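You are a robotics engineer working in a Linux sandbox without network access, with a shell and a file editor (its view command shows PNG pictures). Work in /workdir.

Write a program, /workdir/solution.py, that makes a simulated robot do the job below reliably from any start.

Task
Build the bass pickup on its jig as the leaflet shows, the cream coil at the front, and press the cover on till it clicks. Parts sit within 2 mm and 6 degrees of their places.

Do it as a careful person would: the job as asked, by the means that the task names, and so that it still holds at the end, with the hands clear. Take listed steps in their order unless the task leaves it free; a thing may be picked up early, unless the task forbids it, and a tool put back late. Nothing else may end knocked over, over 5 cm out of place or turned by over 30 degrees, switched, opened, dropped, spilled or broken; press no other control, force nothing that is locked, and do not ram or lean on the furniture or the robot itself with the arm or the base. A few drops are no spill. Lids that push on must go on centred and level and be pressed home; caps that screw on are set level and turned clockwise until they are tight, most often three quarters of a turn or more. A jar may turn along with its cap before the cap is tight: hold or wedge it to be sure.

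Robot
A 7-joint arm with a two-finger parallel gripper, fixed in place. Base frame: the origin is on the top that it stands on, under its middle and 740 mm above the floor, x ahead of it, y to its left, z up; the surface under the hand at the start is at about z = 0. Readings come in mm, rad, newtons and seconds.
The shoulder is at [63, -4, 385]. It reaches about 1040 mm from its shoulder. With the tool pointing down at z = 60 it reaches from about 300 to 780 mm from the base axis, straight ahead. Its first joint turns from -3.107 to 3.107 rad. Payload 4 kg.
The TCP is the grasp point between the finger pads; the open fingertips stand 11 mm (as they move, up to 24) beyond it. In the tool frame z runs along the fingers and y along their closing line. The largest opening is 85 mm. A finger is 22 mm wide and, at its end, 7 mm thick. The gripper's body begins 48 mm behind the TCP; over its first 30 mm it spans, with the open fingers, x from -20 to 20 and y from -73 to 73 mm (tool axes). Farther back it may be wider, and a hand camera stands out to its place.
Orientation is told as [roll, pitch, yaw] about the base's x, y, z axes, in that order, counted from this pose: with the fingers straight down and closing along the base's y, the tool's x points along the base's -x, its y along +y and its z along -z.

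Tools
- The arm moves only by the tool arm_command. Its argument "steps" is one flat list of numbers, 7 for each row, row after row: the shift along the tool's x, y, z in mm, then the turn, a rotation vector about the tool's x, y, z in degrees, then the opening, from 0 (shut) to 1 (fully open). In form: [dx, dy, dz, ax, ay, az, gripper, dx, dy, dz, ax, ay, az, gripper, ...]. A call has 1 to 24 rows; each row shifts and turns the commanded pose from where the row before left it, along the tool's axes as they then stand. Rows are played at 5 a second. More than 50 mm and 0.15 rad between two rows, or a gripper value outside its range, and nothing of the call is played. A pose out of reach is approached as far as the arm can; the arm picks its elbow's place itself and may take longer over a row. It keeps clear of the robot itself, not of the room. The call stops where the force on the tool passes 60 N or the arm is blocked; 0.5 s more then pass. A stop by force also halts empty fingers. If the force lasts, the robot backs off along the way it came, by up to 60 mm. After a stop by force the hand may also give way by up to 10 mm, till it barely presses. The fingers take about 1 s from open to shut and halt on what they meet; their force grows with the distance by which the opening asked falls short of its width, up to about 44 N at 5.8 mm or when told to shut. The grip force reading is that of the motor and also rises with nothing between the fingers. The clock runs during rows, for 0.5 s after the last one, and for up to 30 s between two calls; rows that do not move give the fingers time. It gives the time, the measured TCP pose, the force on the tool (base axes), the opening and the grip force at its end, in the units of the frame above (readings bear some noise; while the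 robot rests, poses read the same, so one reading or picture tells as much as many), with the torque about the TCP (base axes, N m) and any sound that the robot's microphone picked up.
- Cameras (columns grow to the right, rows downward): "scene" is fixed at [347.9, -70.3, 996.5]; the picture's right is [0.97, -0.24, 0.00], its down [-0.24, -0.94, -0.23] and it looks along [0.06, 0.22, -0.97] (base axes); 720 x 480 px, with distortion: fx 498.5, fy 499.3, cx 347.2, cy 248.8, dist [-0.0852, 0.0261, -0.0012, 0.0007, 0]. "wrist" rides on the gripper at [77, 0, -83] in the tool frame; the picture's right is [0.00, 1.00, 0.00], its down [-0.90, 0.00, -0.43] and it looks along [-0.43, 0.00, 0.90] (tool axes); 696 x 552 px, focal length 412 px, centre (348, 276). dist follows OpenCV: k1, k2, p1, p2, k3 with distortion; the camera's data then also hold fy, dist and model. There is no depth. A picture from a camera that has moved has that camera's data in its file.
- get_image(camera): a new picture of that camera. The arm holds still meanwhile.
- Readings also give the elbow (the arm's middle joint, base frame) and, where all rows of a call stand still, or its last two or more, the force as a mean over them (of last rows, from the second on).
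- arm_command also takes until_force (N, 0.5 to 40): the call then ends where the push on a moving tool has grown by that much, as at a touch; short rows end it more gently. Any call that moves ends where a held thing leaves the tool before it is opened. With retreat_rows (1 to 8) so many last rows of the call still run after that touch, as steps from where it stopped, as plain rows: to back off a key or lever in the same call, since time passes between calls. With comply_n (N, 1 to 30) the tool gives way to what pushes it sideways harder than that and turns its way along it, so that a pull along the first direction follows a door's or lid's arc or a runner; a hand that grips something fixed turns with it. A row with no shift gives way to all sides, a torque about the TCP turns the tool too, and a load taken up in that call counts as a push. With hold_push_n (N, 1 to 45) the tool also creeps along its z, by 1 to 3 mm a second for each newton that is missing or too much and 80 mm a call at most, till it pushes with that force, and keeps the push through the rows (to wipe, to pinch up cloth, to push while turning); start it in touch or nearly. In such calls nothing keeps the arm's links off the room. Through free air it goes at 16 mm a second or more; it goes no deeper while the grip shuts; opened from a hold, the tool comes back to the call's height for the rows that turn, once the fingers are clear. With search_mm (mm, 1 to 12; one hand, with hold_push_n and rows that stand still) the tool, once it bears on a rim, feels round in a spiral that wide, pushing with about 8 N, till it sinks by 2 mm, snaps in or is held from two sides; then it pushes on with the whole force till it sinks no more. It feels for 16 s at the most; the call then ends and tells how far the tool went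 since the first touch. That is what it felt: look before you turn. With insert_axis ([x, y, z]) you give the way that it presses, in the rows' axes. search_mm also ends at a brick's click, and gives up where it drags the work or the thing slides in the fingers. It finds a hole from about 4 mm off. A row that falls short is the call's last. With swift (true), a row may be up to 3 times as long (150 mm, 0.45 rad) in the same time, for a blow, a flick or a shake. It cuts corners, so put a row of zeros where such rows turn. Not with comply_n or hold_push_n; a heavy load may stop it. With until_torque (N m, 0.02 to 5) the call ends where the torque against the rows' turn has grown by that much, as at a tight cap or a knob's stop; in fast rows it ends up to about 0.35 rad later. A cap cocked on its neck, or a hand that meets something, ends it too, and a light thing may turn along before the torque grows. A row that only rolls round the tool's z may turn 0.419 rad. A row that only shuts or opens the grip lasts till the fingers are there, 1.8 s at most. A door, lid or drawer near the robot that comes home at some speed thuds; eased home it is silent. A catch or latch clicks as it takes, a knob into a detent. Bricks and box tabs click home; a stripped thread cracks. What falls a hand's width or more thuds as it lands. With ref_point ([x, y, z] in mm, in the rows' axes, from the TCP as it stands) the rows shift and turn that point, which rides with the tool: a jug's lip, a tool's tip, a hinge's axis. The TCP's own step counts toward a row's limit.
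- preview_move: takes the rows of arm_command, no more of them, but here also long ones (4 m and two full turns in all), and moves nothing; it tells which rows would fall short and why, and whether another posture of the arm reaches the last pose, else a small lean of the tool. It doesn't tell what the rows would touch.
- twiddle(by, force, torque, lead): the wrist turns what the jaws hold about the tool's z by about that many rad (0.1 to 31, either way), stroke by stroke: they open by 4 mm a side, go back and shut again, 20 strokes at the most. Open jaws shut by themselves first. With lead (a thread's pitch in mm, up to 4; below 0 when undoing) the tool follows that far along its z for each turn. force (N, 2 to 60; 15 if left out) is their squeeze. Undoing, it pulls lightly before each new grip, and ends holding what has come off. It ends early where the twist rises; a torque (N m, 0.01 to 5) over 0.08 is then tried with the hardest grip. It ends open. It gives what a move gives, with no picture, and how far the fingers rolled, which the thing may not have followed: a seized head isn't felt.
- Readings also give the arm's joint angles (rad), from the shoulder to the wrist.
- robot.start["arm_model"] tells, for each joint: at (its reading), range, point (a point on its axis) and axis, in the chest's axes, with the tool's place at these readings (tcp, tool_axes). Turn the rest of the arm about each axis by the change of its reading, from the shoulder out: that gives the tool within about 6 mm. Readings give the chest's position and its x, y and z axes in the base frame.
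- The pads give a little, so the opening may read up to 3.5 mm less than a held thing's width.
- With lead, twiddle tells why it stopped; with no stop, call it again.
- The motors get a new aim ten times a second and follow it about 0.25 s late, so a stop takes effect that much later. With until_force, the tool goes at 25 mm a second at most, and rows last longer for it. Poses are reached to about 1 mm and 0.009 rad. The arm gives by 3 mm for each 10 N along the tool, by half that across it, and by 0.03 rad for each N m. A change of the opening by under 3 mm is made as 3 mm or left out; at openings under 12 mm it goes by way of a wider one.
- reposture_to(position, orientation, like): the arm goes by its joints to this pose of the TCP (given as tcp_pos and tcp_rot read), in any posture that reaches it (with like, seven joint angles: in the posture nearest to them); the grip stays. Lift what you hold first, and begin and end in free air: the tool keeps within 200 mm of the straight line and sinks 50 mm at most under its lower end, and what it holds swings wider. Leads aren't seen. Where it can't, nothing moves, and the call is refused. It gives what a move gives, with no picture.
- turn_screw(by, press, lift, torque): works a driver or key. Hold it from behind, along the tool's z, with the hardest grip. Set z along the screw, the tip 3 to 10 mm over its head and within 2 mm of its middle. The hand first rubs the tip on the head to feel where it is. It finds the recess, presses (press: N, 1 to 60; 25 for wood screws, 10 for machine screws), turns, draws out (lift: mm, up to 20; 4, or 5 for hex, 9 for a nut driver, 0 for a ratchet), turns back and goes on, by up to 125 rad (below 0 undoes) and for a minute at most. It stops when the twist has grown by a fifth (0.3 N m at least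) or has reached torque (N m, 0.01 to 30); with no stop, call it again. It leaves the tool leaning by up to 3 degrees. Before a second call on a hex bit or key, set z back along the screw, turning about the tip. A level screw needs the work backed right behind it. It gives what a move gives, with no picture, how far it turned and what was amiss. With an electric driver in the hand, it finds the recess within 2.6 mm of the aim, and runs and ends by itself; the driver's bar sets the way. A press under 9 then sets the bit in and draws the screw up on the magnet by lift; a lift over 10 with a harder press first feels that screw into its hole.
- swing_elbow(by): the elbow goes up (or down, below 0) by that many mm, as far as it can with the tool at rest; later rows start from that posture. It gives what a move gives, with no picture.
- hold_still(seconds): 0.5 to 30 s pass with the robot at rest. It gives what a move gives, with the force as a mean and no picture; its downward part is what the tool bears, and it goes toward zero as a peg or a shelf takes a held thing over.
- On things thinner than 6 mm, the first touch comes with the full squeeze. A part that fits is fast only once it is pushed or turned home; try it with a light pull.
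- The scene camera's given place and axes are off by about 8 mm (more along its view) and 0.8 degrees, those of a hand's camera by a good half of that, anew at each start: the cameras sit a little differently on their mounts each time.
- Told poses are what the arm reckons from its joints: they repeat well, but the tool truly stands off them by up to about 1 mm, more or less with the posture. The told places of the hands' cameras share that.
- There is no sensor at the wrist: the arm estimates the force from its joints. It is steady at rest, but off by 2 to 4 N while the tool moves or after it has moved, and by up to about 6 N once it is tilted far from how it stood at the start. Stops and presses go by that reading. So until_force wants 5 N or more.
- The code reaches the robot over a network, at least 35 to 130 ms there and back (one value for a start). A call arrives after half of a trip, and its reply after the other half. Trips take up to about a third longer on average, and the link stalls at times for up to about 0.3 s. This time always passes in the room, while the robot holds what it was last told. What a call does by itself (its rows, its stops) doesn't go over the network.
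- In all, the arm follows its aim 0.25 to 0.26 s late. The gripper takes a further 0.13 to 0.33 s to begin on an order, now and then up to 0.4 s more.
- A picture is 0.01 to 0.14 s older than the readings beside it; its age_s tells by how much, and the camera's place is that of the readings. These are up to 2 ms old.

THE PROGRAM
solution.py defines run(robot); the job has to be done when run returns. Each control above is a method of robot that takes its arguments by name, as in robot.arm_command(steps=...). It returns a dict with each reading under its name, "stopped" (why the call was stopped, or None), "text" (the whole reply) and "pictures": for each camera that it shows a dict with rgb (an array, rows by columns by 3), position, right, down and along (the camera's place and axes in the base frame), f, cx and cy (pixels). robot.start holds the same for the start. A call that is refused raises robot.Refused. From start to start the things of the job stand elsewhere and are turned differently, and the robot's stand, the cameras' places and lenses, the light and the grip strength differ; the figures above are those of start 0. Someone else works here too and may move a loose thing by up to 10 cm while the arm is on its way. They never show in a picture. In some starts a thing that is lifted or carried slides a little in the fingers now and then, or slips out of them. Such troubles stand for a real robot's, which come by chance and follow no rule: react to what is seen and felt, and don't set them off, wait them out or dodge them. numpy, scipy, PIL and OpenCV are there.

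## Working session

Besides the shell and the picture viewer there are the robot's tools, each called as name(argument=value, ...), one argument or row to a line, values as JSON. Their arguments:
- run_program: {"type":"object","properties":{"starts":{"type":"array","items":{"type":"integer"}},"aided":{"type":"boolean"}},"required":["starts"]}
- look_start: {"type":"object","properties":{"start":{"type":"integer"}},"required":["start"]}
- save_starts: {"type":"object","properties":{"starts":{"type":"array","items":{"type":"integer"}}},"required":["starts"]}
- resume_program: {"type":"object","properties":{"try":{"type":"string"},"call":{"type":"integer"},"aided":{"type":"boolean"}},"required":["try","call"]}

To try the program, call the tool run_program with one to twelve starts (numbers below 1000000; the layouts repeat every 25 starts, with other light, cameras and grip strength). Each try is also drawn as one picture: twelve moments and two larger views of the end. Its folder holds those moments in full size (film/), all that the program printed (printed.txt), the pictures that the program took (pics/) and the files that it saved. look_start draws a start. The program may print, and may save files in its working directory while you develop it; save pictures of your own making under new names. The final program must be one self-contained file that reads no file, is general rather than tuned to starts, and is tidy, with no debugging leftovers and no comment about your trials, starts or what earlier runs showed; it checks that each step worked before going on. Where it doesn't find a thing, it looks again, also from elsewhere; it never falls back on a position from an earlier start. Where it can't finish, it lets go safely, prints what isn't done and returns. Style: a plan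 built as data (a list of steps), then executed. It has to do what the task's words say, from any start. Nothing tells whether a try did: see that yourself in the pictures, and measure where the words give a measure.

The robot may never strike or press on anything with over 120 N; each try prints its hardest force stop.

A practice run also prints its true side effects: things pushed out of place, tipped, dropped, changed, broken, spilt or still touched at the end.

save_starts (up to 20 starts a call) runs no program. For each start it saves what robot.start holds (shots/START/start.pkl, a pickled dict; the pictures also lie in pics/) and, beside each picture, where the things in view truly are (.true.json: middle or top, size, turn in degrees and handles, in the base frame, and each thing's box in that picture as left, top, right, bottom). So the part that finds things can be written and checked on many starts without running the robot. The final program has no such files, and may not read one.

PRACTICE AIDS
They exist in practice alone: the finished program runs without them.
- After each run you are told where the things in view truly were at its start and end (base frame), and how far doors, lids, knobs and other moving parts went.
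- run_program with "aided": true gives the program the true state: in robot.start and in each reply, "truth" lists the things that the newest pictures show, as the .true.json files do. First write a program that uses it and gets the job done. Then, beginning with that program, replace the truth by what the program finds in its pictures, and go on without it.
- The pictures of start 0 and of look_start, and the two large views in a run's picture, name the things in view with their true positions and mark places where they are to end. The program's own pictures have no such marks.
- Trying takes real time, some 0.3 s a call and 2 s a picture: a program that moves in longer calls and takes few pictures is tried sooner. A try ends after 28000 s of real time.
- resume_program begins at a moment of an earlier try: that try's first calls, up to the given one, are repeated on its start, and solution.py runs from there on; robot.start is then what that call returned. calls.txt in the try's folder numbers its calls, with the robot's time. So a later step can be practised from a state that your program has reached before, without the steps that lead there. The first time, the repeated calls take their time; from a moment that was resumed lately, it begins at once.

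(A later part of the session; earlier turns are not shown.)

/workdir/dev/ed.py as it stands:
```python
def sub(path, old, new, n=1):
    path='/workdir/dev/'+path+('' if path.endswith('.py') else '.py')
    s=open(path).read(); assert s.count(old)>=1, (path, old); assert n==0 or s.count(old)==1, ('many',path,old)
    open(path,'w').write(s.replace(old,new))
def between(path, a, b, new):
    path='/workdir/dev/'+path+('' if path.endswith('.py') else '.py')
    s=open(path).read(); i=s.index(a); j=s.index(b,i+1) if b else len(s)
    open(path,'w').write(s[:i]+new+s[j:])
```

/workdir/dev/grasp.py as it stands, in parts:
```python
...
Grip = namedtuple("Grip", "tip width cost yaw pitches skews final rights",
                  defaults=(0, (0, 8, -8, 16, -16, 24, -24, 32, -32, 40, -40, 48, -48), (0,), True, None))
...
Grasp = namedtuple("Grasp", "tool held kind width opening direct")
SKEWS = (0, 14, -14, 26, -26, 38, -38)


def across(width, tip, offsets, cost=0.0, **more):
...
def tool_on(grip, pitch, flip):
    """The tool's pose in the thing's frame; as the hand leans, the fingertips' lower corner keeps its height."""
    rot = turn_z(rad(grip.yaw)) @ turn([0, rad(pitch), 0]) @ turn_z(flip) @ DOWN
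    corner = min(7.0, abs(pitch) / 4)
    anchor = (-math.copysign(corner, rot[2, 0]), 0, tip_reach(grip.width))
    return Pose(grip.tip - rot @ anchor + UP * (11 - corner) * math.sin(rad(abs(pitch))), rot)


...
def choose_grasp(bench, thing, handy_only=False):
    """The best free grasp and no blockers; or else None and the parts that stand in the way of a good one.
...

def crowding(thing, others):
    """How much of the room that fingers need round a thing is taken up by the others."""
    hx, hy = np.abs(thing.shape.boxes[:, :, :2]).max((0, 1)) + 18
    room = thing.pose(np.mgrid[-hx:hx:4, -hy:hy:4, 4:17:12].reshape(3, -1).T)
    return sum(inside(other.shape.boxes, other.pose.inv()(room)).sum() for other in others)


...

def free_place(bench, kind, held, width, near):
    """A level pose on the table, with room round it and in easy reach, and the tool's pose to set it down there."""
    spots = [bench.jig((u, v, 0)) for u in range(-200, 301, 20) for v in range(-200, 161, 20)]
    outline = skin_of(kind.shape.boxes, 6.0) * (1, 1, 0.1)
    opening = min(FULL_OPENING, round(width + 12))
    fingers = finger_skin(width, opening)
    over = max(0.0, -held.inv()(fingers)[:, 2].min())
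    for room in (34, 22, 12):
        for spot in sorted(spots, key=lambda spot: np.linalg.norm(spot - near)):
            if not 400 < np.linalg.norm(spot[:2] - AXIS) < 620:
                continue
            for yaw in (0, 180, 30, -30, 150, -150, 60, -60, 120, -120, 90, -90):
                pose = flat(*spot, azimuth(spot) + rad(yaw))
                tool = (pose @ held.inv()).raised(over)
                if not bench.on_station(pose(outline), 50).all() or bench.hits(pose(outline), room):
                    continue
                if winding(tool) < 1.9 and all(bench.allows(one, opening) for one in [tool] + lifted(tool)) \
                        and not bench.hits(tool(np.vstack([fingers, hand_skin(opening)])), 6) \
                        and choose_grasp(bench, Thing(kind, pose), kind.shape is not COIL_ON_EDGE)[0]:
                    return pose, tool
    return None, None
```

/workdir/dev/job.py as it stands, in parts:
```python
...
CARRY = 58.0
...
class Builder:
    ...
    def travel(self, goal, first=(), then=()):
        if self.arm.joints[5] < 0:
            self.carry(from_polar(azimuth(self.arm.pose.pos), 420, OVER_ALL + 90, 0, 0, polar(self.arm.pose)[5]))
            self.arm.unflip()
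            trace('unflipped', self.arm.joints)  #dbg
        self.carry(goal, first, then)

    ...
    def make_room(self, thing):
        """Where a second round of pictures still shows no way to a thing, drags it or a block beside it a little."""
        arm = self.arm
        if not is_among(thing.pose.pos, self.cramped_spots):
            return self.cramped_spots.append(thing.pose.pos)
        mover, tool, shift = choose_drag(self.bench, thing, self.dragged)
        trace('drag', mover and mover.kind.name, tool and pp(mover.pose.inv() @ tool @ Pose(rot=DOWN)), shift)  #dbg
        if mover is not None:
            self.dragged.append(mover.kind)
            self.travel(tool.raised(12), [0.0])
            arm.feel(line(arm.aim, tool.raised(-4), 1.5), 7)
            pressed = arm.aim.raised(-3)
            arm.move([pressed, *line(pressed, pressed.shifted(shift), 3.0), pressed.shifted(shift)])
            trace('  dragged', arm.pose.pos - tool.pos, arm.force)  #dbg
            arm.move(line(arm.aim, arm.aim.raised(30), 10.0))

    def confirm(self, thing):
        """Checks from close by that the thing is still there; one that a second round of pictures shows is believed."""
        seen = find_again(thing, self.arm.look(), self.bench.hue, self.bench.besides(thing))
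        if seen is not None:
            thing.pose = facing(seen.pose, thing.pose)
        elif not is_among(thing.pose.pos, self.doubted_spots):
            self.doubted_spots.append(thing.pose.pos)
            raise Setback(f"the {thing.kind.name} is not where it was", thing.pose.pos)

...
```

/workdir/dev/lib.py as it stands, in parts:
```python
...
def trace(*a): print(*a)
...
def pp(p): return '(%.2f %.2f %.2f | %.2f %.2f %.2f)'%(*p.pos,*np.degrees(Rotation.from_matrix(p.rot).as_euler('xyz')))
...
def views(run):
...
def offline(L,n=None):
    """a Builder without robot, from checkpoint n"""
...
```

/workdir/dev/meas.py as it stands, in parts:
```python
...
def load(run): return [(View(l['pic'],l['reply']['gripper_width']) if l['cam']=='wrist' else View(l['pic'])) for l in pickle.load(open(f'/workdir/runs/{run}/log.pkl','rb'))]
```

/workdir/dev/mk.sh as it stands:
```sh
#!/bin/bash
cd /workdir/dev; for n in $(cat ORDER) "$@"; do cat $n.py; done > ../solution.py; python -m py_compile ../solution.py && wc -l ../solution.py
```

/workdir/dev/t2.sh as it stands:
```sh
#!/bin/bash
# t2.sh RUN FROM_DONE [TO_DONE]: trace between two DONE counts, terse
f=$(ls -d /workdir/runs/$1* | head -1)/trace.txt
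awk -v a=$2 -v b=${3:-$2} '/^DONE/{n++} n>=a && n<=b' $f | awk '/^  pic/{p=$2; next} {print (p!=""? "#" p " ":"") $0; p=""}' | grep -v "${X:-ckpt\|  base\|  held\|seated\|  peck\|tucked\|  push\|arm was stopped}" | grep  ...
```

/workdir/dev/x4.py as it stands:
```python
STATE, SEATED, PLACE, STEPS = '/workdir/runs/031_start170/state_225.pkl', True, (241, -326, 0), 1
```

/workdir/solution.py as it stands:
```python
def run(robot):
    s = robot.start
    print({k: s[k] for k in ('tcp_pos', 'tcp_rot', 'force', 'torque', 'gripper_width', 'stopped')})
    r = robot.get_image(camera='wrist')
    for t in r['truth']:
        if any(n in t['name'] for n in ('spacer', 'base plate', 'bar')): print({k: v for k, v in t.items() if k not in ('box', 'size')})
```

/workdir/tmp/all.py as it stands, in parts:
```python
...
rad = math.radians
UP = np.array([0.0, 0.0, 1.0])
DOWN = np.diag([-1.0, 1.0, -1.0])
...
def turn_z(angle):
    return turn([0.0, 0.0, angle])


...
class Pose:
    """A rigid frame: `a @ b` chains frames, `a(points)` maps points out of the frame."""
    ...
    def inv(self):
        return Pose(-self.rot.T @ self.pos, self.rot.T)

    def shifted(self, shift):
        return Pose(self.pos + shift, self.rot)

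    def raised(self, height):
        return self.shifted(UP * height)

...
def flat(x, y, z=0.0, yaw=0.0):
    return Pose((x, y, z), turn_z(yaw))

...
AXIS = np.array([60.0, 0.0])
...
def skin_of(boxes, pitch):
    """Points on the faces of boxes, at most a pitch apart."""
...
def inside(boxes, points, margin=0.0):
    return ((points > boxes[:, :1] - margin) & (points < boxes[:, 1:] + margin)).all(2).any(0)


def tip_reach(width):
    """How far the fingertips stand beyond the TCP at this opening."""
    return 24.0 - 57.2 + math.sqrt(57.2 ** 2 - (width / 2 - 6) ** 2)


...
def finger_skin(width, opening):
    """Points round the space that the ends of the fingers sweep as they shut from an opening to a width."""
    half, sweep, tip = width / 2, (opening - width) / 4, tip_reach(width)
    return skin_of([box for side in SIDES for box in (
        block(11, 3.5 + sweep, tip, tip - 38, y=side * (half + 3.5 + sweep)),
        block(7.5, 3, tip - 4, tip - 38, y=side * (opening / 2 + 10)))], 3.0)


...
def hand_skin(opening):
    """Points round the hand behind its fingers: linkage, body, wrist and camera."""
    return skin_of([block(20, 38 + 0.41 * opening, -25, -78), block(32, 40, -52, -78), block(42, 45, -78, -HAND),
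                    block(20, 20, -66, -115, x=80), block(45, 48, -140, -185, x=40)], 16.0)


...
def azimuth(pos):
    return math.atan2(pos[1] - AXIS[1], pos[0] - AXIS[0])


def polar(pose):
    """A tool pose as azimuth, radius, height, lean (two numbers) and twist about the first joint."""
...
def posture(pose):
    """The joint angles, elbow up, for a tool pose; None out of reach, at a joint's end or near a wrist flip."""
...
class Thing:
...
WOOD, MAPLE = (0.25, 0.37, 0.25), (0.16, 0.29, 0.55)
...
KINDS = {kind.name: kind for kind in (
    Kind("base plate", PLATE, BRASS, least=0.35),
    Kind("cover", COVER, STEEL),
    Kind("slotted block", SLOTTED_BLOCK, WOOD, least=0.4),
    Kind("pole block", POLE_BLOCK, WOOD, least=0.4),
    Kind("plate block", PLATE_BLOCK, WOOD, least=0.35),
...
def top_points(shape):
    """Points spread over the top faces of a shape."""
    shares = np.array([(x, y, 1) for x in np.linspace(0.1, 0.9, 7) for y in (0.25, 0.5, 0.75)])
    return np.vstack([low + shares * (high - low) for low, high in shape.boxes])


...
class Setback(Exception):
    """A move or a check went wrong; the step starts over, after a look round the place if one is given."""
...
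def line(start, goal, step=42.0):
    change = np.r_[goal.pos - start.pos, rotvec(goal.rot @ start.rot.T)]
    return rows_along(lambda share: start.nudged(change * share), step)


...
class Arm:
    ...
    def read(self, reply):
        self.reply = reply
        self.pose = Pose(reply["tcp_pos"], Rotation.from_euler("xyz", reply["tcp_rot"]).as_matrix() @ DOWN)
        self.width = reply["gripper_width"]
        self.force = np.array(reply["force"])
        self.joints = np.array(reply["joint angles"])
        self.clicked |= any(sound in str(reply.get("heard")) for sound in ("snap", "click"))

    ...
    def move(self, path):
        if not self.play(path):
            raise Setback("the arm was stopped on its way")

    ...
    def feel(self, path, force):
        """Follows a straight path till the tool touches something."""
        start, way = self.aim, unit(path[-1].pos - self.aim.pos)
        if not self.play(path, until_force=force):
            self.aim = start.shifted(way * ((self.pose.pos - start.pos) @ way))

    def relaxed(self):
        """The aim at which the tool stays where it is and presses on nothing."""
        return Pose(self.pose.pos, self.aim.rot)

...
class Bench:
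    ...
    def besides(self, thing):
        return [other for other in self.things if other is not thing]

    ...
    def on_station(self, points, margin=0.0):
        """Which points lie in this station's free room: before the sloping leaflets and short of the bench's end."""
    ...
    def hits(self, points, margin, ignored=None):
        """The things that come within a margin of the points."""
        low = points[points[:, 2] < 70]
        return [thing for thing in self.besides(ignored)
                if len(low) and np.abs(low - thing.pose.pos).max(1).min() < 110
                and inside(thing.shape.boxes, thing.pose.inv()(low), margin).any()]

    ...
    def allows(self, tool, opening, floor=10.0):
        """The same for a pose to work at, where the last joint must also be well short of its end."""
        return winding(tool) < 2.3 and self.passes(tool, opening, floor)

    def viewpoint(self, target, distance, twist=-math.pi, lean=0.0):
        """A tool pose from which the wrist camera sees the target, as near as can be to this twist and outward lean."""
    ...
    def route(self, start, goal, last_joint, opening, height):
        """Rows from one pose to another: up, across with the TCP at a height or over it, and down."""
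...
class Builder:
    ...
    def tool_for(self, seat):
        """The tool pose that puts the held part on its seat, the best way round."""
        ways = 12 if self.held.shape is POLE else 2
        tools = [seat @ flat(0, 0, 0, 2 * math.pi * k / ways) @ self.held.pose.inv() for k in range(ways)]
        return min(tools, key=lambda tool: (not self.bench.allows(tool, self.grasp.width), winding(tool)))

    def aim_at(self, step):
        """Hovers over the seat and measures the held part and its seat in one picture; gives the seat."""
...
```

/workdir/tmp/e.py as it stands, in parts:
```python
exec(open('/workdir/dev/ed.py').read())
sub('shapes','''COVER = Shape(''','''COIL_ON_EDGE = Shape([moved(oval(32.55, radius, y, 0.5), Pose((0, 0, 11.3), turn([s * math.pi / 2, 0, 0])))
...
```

```bash
cd /workdir; python - <<'EOF'
exec(open('/workdir/dev/ed.py').read())
s=open('dev/grasp.py').read()
a=s.index('def crowding(thing, others):'); b=s.index('def free_place(')
s=s[:a]+'''def awkwardness(thing, others):
    """How much of the room that fingers need round a thing the others take up, and how far it lies past easy reach."""
    hx, hy = np.abs(thing.shape.boxes[:, :, :2]).max((0, 1)) + 18
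    room = thing.pose(np.mgrid[-hx:hx:4, -hy:hy:4, 4:17:12].reshape(3, -1).T)
    return sum(inside(other.shape.boxes, other.pose.inv()(room)).sum() for other in others) \\
        + 2 * max(0.0, np.linalg.norm(thing.pose.pos[:2] - AXIS) - EASY_REACH)


def drag_poses(bench, thing, shift):
    """The tool's poses, with the shut fingertips on top of a thing, at both ends of a shift; None if there are none."""
    def free(tool):
        return bench.allows(tool, 0) and bench.allows(tool.raised(14), 0) and not bench.hits(tool(hand_skin(0)), 8) \\
            and not bench.hits(tool.raised(3)(finger_skin(0, 0)), 1.5, thing)

    top = max(high[2] for low, high in thing.shape.boxes if (high - low).min() > 2.9)
    spots = [spot + (0, aside, 0) for spot in top_points(thing.shape) if top - 1 < spot[2] < top + 1
             for aside in (0, 8, -8)]
    for pitch, spot in itertools.product((0, 16, -16, 32, -32, -40, -46, -52), sorted(spots, key=np.linalg.norm)):
        pos = thing.pose(spot)
        for yaw, flip in itertools.product((thing.pose.yaw + math.pi / 2, thing.pose.yaw, azimuth(pos)), (0, math.pi)):
            start, *ends = (flat(*pos, yaw) @ tool_on(Grip(np.zeros(3), 0.0, 0), pitch * share, flip)
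                            for share in (1, 0.7, 0.85, 1))
            end = free(start) and next((end.shifted(shift) for end in ends if free(end.shifted(shift))), None)
            if end:
                return start, end
    return None


def choose_drag(bench, thing, spared):
    """For a thing that cannot be grasped: what to drag, itself or a block beside it that is not spared, and how."""
    others = bench.besides(thing)
    blocks = [other for other in bench.loose if other.kind.tint is WOOD and other.kind not in spared]
    options = []
    for mover in [thing] + blocks:
        body = mover.pose(skin_of(mover.shape.boxes, 4.0) * 0.9) + 2 * UP
        for heading, distance in itertools.product(range(0, 360, 30), (14, 28, 56) if mover is thing else (14, 28)):
            shift = turn_z(mover.pose.yaw + rad(heading)) @ (distance, 0, 0)
            after = Thing(mover.kind, mover.pose.shifted(shift))
            if bench.on_station(body + shift, 10).all() \\
                    and not any(bench.hits(body + shift * gone / distance, 0, mover) for gone in range(distance, 0, -7)):
                left = awkwardness(after, others) if mover is thing else \\
                    awkwardness(thing, [after if other is mover else other for other in others]) + 10
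                options.append((left + distance / 2, mover, shift))
    for cost, mover, shift in sorted(options, key=lambda option: option[0]):
        poses = cost < awkwardness(thing, others) and drag_poses(bench, mover, shift)
        if poses:
            return mover, *poses
    return None, None, None


'''+s[b:]
s=s.replace('SKEWS = (0, 14, -14, 26, -26, 38, -38)\n','SKEWS = (0, 14, -14, 26, -26, 38, -38)\nEASY_REACH = 800.0\n')
open('dev/grasp.py','w').write(s)
s=open('dev/job.py').read()
a=s.index('        mover, tool, shift = choose_drag('); b=s.index('    def confirm(self, thing):')
s=s[:a]+'''        mover, start, end = choose_drag(self.bench, thing, self.dragged)
        trace('drag', mover and mover.kind.name, start and pp(mover.pose.inv() @ start @ Pose(rot=DOWN)), start and end.pos - start.pos)  #dbg
        if mover is not None:
            self.dragged.append(mover.kind)
            self.travel(start.raised(12), [0.0])
            arm.feel(line(arm.aim, start.raised(-4), 1.5), 7)
            pressed = arm.aim.raised(-3)
            end = end.raised(pressed.pos[2] - start.pos[2])
            arm.move([pressed, *line(pressed, end, 3.0), end])
            trace('  dragged', arm.pose.pos - start.pos, arm.force)  #dbg
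            arm.move(line(arm.aim, arm.aim.raised(30), 10.0))

'''+s[b:]
open('dev/job.py','w').write(s)
EOF
cat > tmp/q.py <<'EOF'
exec(open('/workdir/dev/lib.py').read())
V,L=views('039_start206')
b,step,s=offline(L,None)
bench=b.bench
coil=[t for t in bench.loose if t.kind.name=='cream coil'][0]
for name in ('cream coil','cover','base plate'):
  bench.loose.remove(coil); coil=Thing(KINDS[name],coil.pose); bench.loose.append(coil)
  for (x,y,yaw) in ((931,-372,117),(931,-372,67),(900,-440,67),(930,-440,67),(930,-440,157),(950,-440,100),(860,-400,67)):
    coil.pose=flat(x,y,0,rad(yaw)); out=[]
    for k in range(4):
        t0=time.time()
        g=choose_grasp(bench,coil)[0]
        r=np.linalg.norm(coil.pose.pos[:2]-AXIS)
        if g: out.append('r%.0f grasp'%r); break
        t1=time.time()
        m,a,e=choose_drag(bench,coil,[])
        if m is None: out.append('r%.0f none %.0fs'%(r,time.time()-t1)); break
        ok=all(posture(p) is not None for p in line(a,e,5))
        home=bench.viewpoint(bench.jig.pos,260)
        rt=bench.route(home,a.raised(12),math.pi+polar(home)[5],0,CARRY+24) is not None
        out.append('r%.0f drag %s tilt %.0f>%.0f %s route %s %.0f/%.0fs'%(r,m.kind.name[:5],math.degrees(a.tilt),math.degrees(e.tilt),ok,rt,t1-t0,time.time()-t1))
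        m.pose=m.pose.shifted((e((0,0,23))-a((0,0,23)))*(1,1,0))
    print(name,(x,y,yaw),out,flush=True)
EOF
timeout 550 python tmp/q.py
```

```text
cream coil (931, -372, 117) ['r947 drag cream tilt 40>28 True route True 1/2s', 'r893 grasp']
cream coil (931, -372, 67) ['r947 drag cream tilt 46>32 True route True 1/2s', 'r892 drag cream tilt 32>22 True route True 1/2s', 'r836 drag cream tilt 32>22 True route True 1/2s', 'r811 grasp']
cream coil (900, -440, 67) ['r948 drag cream tilt 46>32 True route True 1/3s', 'r894 drag cream tilt 32>22 True route True 1/2s', 'r843 grasp']
cream coil (930, -440, 67) ['r975 drag cream tilt 52>36 True route True 1/3s', 'r921 drag cream tilt 40>28 True route True 1/3s', 'r871 drag cream tilt 32>22 True route True 1/2s', 'r822 grasp']
cream coil (930, -440, 157) ['r975 drag cream tilt 46>32 True route True 1/3s', 'r920 grasp']
cream coil (950, -440, 100) ['r993 drag cream tilt 52>36 True route True 1/3s', 'r939 drag cream tilt 40>28 True route True 1/2s', 'r884 grasp']
cream coil (860, -400, 67) ['r894 drag cream tilt 32>22 True route True 1/1s', 'r844 grasp']
cover (931, -372, 117) ['r947 drag cover tilt 40>34 True route True 1/3s', 'r895 grasp']
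cover (931, -372, 67) ['r947 drag cover tilt 40>34 True route True 1/3s', 'r900 grasp']
cover (900, -440, 67) ['r948 drag cover tilt 40>28 True route True 1/3s', 'r893 grasp']
cover (930, -440, 67) ['r975 drag cover tilt 46>32 True route True 1/3s', 'r920 grasp']
cover (930, -440, 157) ['r975 drag cover tilt 40>28 True route True 1/3s', 'r920 grasp']
cover (950, -440, 100) ['r993 drag cover tilt 46>39 True route True 1/3s', 'r938 grasp']
cover (860, -400, 67) ['r894 grasp']
base plate (931, -372, 117) ['r947 grasp']
base plate (931, -372, 67) ['r947 drag base  tilt 40>34 True route True 1/2s', 'r900 grasp']
base plate (900, -440, 67) ['r948 drag base  tilt 40>28 True route True 1/2s', 'r893 grasp']
base plate (930, -440, 67) ['r975 drag base  tilt 52>36 True route True 1/3s', 'r921 grasp']
base plate (930, -440, 157) ['r975 drag base  tilt 46>32 True route True 1/3s', 'r920 grasp']
base plate (950, -440, 100) ['r993 drag base  tilt 52>36 True route True 1/2s', 'r939 grasp']
base plate (860, -400, 67) ['r894 grasp']
```

```bash
cd /workdir; grep "ckpt\|DONE" runs/039_start206/trace.txt | tr '\n' ';'; python - <<'EOF'
import pickle,glob
for f in glob.glob('/workdir/runs/039_start206/state_*.pkl'):
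    s=pickle.load(open(f,'rb'))
    if s['step']==3:
        open('/workdir/dev/x4.py','w').write(f"STATE, SEATED, PLACE, STEPS = '{f}', True, (900, -372, 0), 1\n"); print(f)
EOF
dev/mk.sh rs x2 x4
```

```text
  ckpt 54;DONE base plate onto the jig's pins 123.4 call 59;  ckpt 83;DONE ceramic bar into the middle channel 180.8 call 88;  ckpt 96;DONE spacer into the front channel 210.8 call 101;  ckpt 109;DONE spacer into the back channel 240.8 call 114;  ckpt 151;DONE cream coil onto the front posts 333.0 call 157;/workdir/runs/039_start206/state_109.pkl
1844 ../solution.py
```

resume_program(
  try="038_start206",
  call=125,
  aided=true,
)

```text
start 206: the program ran to its end; ended at 377 s after 59 calls; force stops 0; side effects: none; picture: runs/042_start206/film.png
truly, at the start (base frame, mm): pickup base plate middle [548.0, -458.0, 26.0], turned 176.0 degrees; ceramic bar middle [477.0, -351.0, 5.0], turned 7.0 degrees; maple spacer middle [519.0, -120.0, 14.0], turned -42.0 degrees; cream coil middle [863.0, -378.0, 6.0], turned 114.0 degrees; maple spacer middle [564.0, -69.0, 14.0], turned -42.0 degrees; black coil middle [645.0, -198.0, 6.0], turned -37.0 degrees; pole piece middle [728.0, -204.0, 12.0], turned -154.0 degrees; pole piece middle [439.0, -314.0, 12.0], turned 138.0 degrees; pole piece middle [817.0, -289.0, 12.0], turned 105.0 degrees; pole piece middle [497.0, -277.0, 12.0], turned -173.0 degrees; pole piece middle [465.0, -120.0, 12.0], turned 163.0 degrees; pole piece middle [641.0, -140.0, 12.0], turned 35.0 degrees; pole piece middle [682.0, -357.0, 12.0], turned 111.0 degrees; pole piece middle [701.0, -256.0, 12.0], turned 31.0 degrees; pickup cover middle [746.0, -401.0, 12.0], turned -43.0 degrees; slotted block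 middle [542.0, -95.0, 6.0], turned -42.0 degrees
truly, at the end (base frame, mm): pickup base plate middle [601.0, -275.0, 36.0], turned -45.0 degrees; ceramic bar middle [602.0, -276.0, 34.0], turned -45.0 degrees; maple spacer middle [587.0, -291.0, 34.0], turned -45.0 degrees; cream coil middle [593.0, -284.0, 45.0], turned 135.0 degrees; maple spacer middle [615.0, -260.0, 34.0], turned -45.0 degrees; black coil middle [645.0, -198.0, 6.0], turned -37.0 degrees; pole piece middle [728.0, -204.0, 12.0], turned -154.0 degrees; pole piece middle [439.0, -314.0, 12.0], turned 138.0 degrees; pole piece middle [817.0, -289.0, 12.0], turned 105.0 degrees; pole piece middle [497.0, -277.0, 12.0], turned -173.0 degrees; pole piece middle [465.0, -120.0, 12.0], turned 163.0 degrees; pole piece middle [641.0, -140.0, 12.0], turned 35.0 degrees; pole piece middle [682.0, -357.0, 12.0], turned 111.0 degrees; pole piece middle [701.0, -256.0, 12.0], turned 31.0 degrees; pickup cover middle [746.0, -401.0, 12.0], turned -43.0 degrees; slotted block middle [542.0, -95.0, 6.0], turned -42.0 degrees
```

```bash
cd /workdir; S='pole\|stock tray\|stock cover\|stock plate\|stock black\|stock slot' dev/t2.sh 042_start206 0 1 | head -30; echo ----; S='pole\|stock tray\|stock cover\|stock plate\|stock black\|stock slot' dev/t2.sh 039_start206 4 4 | head -30
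```

```text
 stock cream coil 0.7 (931.7 -372.1 -0.2 | 0 0 116.6)
!! no way to grasp the cream coil
 stock cream coil 0.8 (931.8 -372.2 0 | 0 0 116.6)
drag cream coil (28.8 14.4 36.1 | 0 40.0 40.7) [-42.2 28.8 0.86]
 dragged [-39.4 28.6 1.15] [ 1.7 -0.7 3.9]
!! no way to grasp the cream coil
 stock cream coil 0.8 (884.1 -339.5 -0.2 | 0 0 116.5)
#12 again cream coil [((0.9), '(884.1 -339.6 -0.1 | 0 0 116.5)', ), ((0.3), '(888.3 -348.0 -0.2 | 0 0 116.4)', )]
take cream coil tool (876.2 -333.6 27.5 | 0 40.0 142.5) 22.6 48 F
 shut (-0.6 0.9 0.9 | 0 0.1 -0.1) 22.3 34.0
aside (502.2 -374.7 -0.1 | 0 0 49.7)
 down [ 0.4 -0.1 0.3 ] [-2. -1.2 2.7]
#14 again cream coil [((0.8), '(502.6 -375.3 0 | 0 0 49.8)', )]
take cream coil tool (502.6 -375.3 26.1 | 0 0 49.8) 22.6 35 T
 shut (0 0.3 0 | 0.1 0.1 -0.3) 22.3 33.8
DONE cream coil onto the front posts 375.1 call 166
----
DONE spacer into the back channel 240.8 call 114
#36 again cream coil [((0.8), '(863.4 -377.4 0 | 0 0 113.9)', ), ((0.3), '(867.1 -386.0 0 | 0 0 113.9)', )]
take cream coil tool (857.3 -369.6 27.7 | 0 40.0 127.9) 22.6 41 F
 shut (0.2 0 0.7 | 0.4 -0.1 0) 22.3 34.4
 ! 121 257.9 stopped in row 7: the held thing left the tool [] {}
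 short stopped in row 7: the held thing left the tool [ 4.2 -5.5 -7.46] [-0.2 1.4 0.3 0.6 0.2 0.5 -0.9 ]
LOST cream coil [ 857.3 -369.6 46.36] [ 849.9 -359.7 71. ]
 stock cream coil 0.8 (861.1 -377.4 0.1 | 0 0 132.3)
#41 again cream coil [((0.9), '(861.2 -377.7 0.1 | 0 0 132.3)', )]
take cream coil tool (846.0 -361.0 28.6 | 0 32.0 132.3) 22.6 35 F
 shut (-0.8 -0.3 -0.2 | 0.1 -0.1 0.2) 22.3 33.5
aside (502.2 -374.7 -0.1 | 0 0 79.7)
 down [ 1.0 0 0.39] [-1. -2.4 1.5]
#43 again cream coil [((0.9), '(503.0 -374.4 0 | 0 0 79.5)', ), ((0.3), '(501.2 -384.3 0 | 0 0 79.5)', )]
take cream coil tool (503.0 -374.4 26.1 | 0 0 79.5) 22.6 35 T
 shut (-0.1 -0.7 0.1 | -0.1 -0.1 0.1) 22.3 34.6
```

```bash
cd /workdir; cat > dev/x6.py <<'EOF'
PLAN = PLAN[:4]  #dbg
TRIES = 6
_rng = np.random.default_rng()
def _mk(y, out1, out2, d1, d2, d3):
    return [(-2.0, y, 5.5, 1, 1), (-2.0, y, -0.3, 1, 1), (3.5, y, -0.3, 1, 1), (3.5, y, -0.8, 1, 0),
            (1.0, out1, d1, 1, 0), (0.5, out2, d2, 0, 0), (0, 0, d3, 0, 0)]
VAR = dict(A=_mk(-1.6, 3.5, 3.0, -1.5, -2.0, -3.5), B=_mk(-2.7, 3.5, 3.0, -1.5, -2.0, -3.5), C=_mk(-2.7, 2.4, 2.0, -1.5, -2.0, -3.0))
_tuck = Builder.tuck_in
_n = [0]
class _Stop(Exception): pass
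def tuck_exp(self, step, seat):
    global TUCK
    while step is PLAN[3] and _n[0] < 24:
        _n[0] += 1
        v = 'ABC'[_n[0] % 3]; TUCK = VAR[v]
        e = (_rng.normal(0, .6), _rng.choice([1.2, -1.2, 0.6]), _rng.choice([.6, -.6]))
        def stop(*a): raise _Stop()
        self.let_go = self.give_up_hold = stop
        try: _tuck(self, step, seat @ flat(e[0], e[1], 0, rad(e[2])))
        except _Stop: pass
        finally: del self.let_go, self.give_up_hold
        r = self.robot.get_image(camera='wrist')
        tr = [(t['name'][-6:], round(t['centre'][2]), t['tilt']) for t in r['truth'] if 'spacer' in t['name'] or 'base plate' in t['name']]
        trace('EXP', v, np.array(e), 'w', self.arm.width, 'dz %.1f' % (self.arm.pose.pos[2] - self.tool_for(seat).pos[2]), 'tip %.1f' % (self.held.pose.inv()((0, 0, tip_reach(5)))[2]), 'pitch %.0f' % math.degrees(self.held.pose.tilt), self.arm.force, tr)
        if self.arm.width < EMPTY: raise Setback('lost')
        rest = self.arm.relaxed()
        self.arm.move([rest, rest, *line(rest, rest.raised(11), 4.0)])
        seat = self.aim_at(step)
    TUCK = VAR['B']
    return _tuck(self, step, seat)
Builder.tuck_in = tuck_exp
EOF
dev/mk.sh x6
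```

```text
1837 ../solution.py
```

run_program(
  starts=[209,201,203,205],
  aided=true,
)

```text
start 209: the program ran to its end; ended at 700 s after 352 calls; force stops 0; side effects: none; picture: runs/043_start209/film.png
truly, at the start (base frame, mm): pickup base plate middle [359.0, 99.0, 10.0], turned 180.0 degrees; ceramic bar middle [317.0, 51.0, 5.0], turned 7.0 degrees; maple spacer middle [134.0, 290.0, 14.0], turned 1.0 degrees; cream coil middle [450.0, 337.0, 6.0], turned -13.0 degrees; maple spacer middle [132.0, 358.0, 14.0], turned 1.0 degrees; black coil middle [365.0, 347.0, 6.0], turned -75.0 degrees; pole piece middle [284.0, 397.0, 12.0], turned 38.0 degrees; pole piece middle [152.0, 325.0, 21.0], turned 65.0 degrees; pole piece middle [302.0, 366.0, 12.0], turned -47.0 degrees; pole piece middle [438.0, 232.0, 12.0], turned 142.0 degrees; pole piece middle [466.0, 385.0, 12.0], turned -102.0 degrees; pole piece middle [138.0, 264.0, 12.0], turned -81.0 degrees; pole piece middle [460.0, 335.0, 12.0], turned -42.0 degrees; pole piece middle [215.0, 327.0, 12.0], turned -135.0 degrees; pickup cover middle [527.0, 241.0, 12.0], turned 0.0 degrees; leaflet middle [342.0, 530.0, 133.0], turned 2.0 degrees
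truly, at the end (base frame, mm): pickup base plate middle [320.0, 229.0, 36.0], turned 180.0 degrees; ceramic bar middle [320.0, 230.0, 34.0], turned 0.0 degrees; maple spacer middle [331.0, 163.0, 5.0], turned -13.0 degrees; cream coil middle [450.0, 337.0, 6.0], turned -13.0 degrees; maple spacer middle [321.0, 250.0, 34.0], turned 180.0 degrees; black coil middle [365.0, 347.0, 6.0], turned -75.0 degrees; pole piece middle [152.0, 325.0, 21.0], turned 65.0 degrees; pole piece middle [302.0, 366.0, 12.0], turned -47.0 degrees; pole piece middle [438.0, 232.0, 12.0], turned 142.0 degrees; pole piece middle [466.0, 385.0, 12.0], turned -102.0 degrees; pole piece middle [138.0, 264.0, 12.0], turned -81.0 degrees; pole piece middle [460.0, 335.0, 12.0], turned -42.0 degrees; pole piece middle [215.0, 327.0, 12.0], turned -135.0 degrees; pickup cover middle [527.0, 241.0, 12.0], turned 0.0 degrees; pole block middle [144.0, 200.0, 8.0], turned 0.0 degrees; plate block middle [495.0, 180.0, 8.0], turned 0.0 degrees
The pickup is built.

start 201: the program ran to its end; ended at 450 s after 252 calls; force stops 0; side effects: none; picture: runs/043_start201/film.png
truly, at the start (base frame, mm): pickup base plate middle [741.0, -537.0, 20.0], turned -64.0 degrees; ceramic bar middle [569.0, -55.0, 14.0], turned -59.0 degrees; maple spacer middle [540.0, -73.0, 14.0], turned -59.0 degrees; cream coil middle [825.0, -323.0, 6.0], turned -18.0 degrees; maple spacer middle [598.0, -38.0, 14.0], turned -59.0 degrees; black coil middle [745.0, -252.0, 6.0], turned -64.0 degrees; pole piece middle [626.0, -144.0, 12.0], turned -81.0 degrees; pole piece middle [416.0, -265.0, 12.0], turned 110.0 degrees; pole piece middle [460.0, -284.0, 12.0], turned 24.0 degrees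; pole piece middle [647.0, -179.0, 12.0], turned -70.0 degrees; pole piece middle [657.0, -224.0, 12.0], turned 115.0 degrees; pole piece middle [538.0, 35.0, 12.0], turned 72.0 degrees; pole piece middle [492.0, -115.0, 12.0], turned -65.0 degrees; pole piece middle [363.0, -131.0, 12.0], turned -11.0 degrees; pickup cover middle [749.0, -380.0, 12.0], turned -57.0 degrees; pole block middle [455.0, -173.0, 8.0], turned -45.0 degrees
truly, at the end (base frame, mm): pickup base plate middle [601.0, -276.0, 36.0], turned 135.0 degrees; ceramic bar middle [601.0, -277.0, 34.0], turned -45.0 degrees; maple spacer middle [587.0, -291.0, 34.0], turned -45.0 degrees; cream coil middle [825.0, -323.0, 6.0], turned -18.0 degrees; maple spacer middle [616.0, -262.0, 34.0], turned -45.0 degrees; black coil middle [745.0, -252.0, 6.0], turned -64.0 degrees; pole piece middle [626.0, -144.0, 12.0], turned -81.0 degrees; pole piece middle [416.0, -265.0, 12.0], turned 110.0 degrees; pole piece middle [460.0, -284.0, 12.0], turned 24.0 degrees; pole piece middle [647.0, -179.0, 12.0], turned -70.0 degrees; pole piece middle [657.0, -224.0, 12.0], turned 115.0 degrees; pole piece middle [492.0, -115.0, 12.0], turned -65.0 degrees; pole piece middle [363.0, -131.0, 12.0], turned -11.0 degrees; pickup cover middle [749.0, -380.0, 12.0], turned -57.0 degrees; pole block middle [455.0, -173.0, 8.0], turned -45.0 degrees; slotted block middle [568.0, -55.0, 6.0], turned -59.0 degrees
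The pickup is built.

start 203: the program ran to its end; ended at 430 s after 240 calls; force stops 0; side effects: none; picture: runs/043_start203/film.png
truly, at the start (base frame, mm): pickup base plate middle [152.0, -593.0, 22.0], turned 176.0 degrees; ceramic bar middle [45.0, -328.0, 5.0], turned 130.0 degrees; maple spacer middle [263.0, -151.0, 14.0], turned -90.0 degrees; cream coil middle [388.0, -510.0, 6.0], turned -110.0 degrees; maple spacer middle [331.0, -152.0, 14.0], turned -90.0 degrees; black coil middle [311.0, -381.0, 6.0], turned -84.0 degrees; pole piece middle [395.0, -362.0, 12.0], turned 149.0 degrees; pole piece middle [310.0, -261.0, 12.0], turned -8.0 degrees; pole piece middle [329.0, -307.0, 12.0], turned 154.0 degrees; pole piece middle [360.0, -235.0, 12.0], turned -133.0 degrees; pole piece middle [374.0, -323.0, 12.0], turned 30.0 degrees; pole piece middle [82.0, -207.0, 12.0], turned -117.0 degrees; pole piece middle [123.0, -298.0, 12.0], turned 86.0 degrees; pole piece middle [241.0, -505.0, 12.0], turned 157.0 degrees; pickup cover middle [300.0, -530.0, 12.0], turned -84.0 degrees; leaflet middle [546.0, -361.0, 133.0], turned -95.0 degrees
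truly, at the end (base frame, mm): pickup base plate middle [230.0, -320.0, 36.0], turned -90.0 degrees; ceramic bar middle [229.0, -321.0, 34.0], turned 90.0 degrees; maple spacer middle [209.0, -321.0, 34.0], turned -90.0 degrees; cream coil middle [388.0, -510.0, 6.0], turned -110.0 degrees; maple spacer middle [251.0, -321.0, 34.0], turned -90.0 degrees; black coil middle [311.0, -381.0, 6.0], turned -84.0 degrees; pole piece middle [310.0, -261.0, 12.0], turned -8.0 degrees; pole piece middle [329.0, -307.0, 12.0], turned 154.0 degrees; pole piece middle [360.0, -235.0, 12.0], turned -133.0 degrees; pole piece middle [374.0, -323.0, 12.0], turned 30.0 degrees; pole piece middle [82.0, -207.0, 12.0], turned -117.0 degrees; pole piece middle [123.0, -298.0, 12.0], turned 86.0 degrees; pole piece middle [241.0, -505.0, 12.0], turned 157.0 degrees; pickup cover middle [300.0, -530.0, 12.0], turned -84.0 degrees; slotted block middle [297.0, -152.0, 6.0], turned -90.0 degrees; pole block middle [200.0, -144.0, 8.0], turned -90.0 degrees
The pickup is built.

start 205: the program ran to its end; ended at 426 s after 242 calls; force stops 0; side effects: none; picture: runs/043_start205/film.png
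truly, at the start (base frame, mm): pickup base plate middle [118.0, -673.0, 10.0], turned 59.0 degrees; ceramic bar middle [137.0, -480.0, 5.0], turned 71.0 degrees; maple spacer middle [293.0, -238.0, 14.0], turned -90.0 degrees; cream coil middle [358.0, -590.0, 6.0], turned -109.0 degrees; maple spacer middle [361.0, -238.0, 14.0], turned -90.0 degrees; black coil middle [341.0, -361.0, 6.0], turned 73.0 degrees; pole piece middle [40.0, -411.0, 12.0], turned 6.0 degrees; pole piece middle [250.0, -317.0, 12.0], turned 175.0 degrees; pole piece middle [26.0, -314.0, 12.0], turned -37.0 degrees; pole piece middle [157.0, -369.0, 12.0], turned 119.0 degrees; pole piece middle [62.0, -551.0, 12.0], turned 171.0 degrees; pole piece middle [251.0, -533.0, 12.0], turned -177.0 degrees; pole piece middle [104.0, -288.0, 12.0], turned -159.0 degrees; pole piece middle [430.0, -255.0, 12.0], turned 180.0 degrees; pickup cover middle [283.0, -611.0, 12.0], turned -98.0 degrees; plate block middle [185.0, -612.0, 8.0], turned -78.0 degrees
truly, at the end (base frame, mm): pickup base plate middle [230.0, -420.0, 36.0], turned 90.0 degrees; ceramic bar middle [231.0, -421.0, 34.0], turned 90.0 degrees; maple spacer middle [210.0, -421.0, 34.0], turned -90.0 degrees; cream coil middle [358.0, -590.0, 6.0], turned -109.0 degrees; maple spacer middle [251.0, -421.0, 34.0], turned -90.0 degrees; black coil middle [341.0, -361.0, 6.0], turned 73.0 degrees; pole piece middle [40.0, -411.0, 12.0], turned 6.0 degrees; pole piece middle [250.0, -317.0, 12.0], turned 175.0 degrees; pole piece middle [26.0, -314.0, 12.0], turned -37.0 degrees; pole piece middle [157.0, -369.0, 12.0], turned 119.0 degrees; pole piece middle [62.0, -551.0, 12.0], turned 171.0 degrees; pole piece middle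 [251.0, -533.0, 12.0], turned -177.0 degrees; pole piece middle [104.0, -288.0, 12.0], turned -159.0 degrees; pole piece middle [430.0, -255.0, 12.0], turned 180.0 degrees; pickup cover middle [283.0, -611.0, 12.0], turned -98.0 degrees; pole block middle [200.0, -244.0, 8.0], turned -90.0 degrees
The pickup is built.
```

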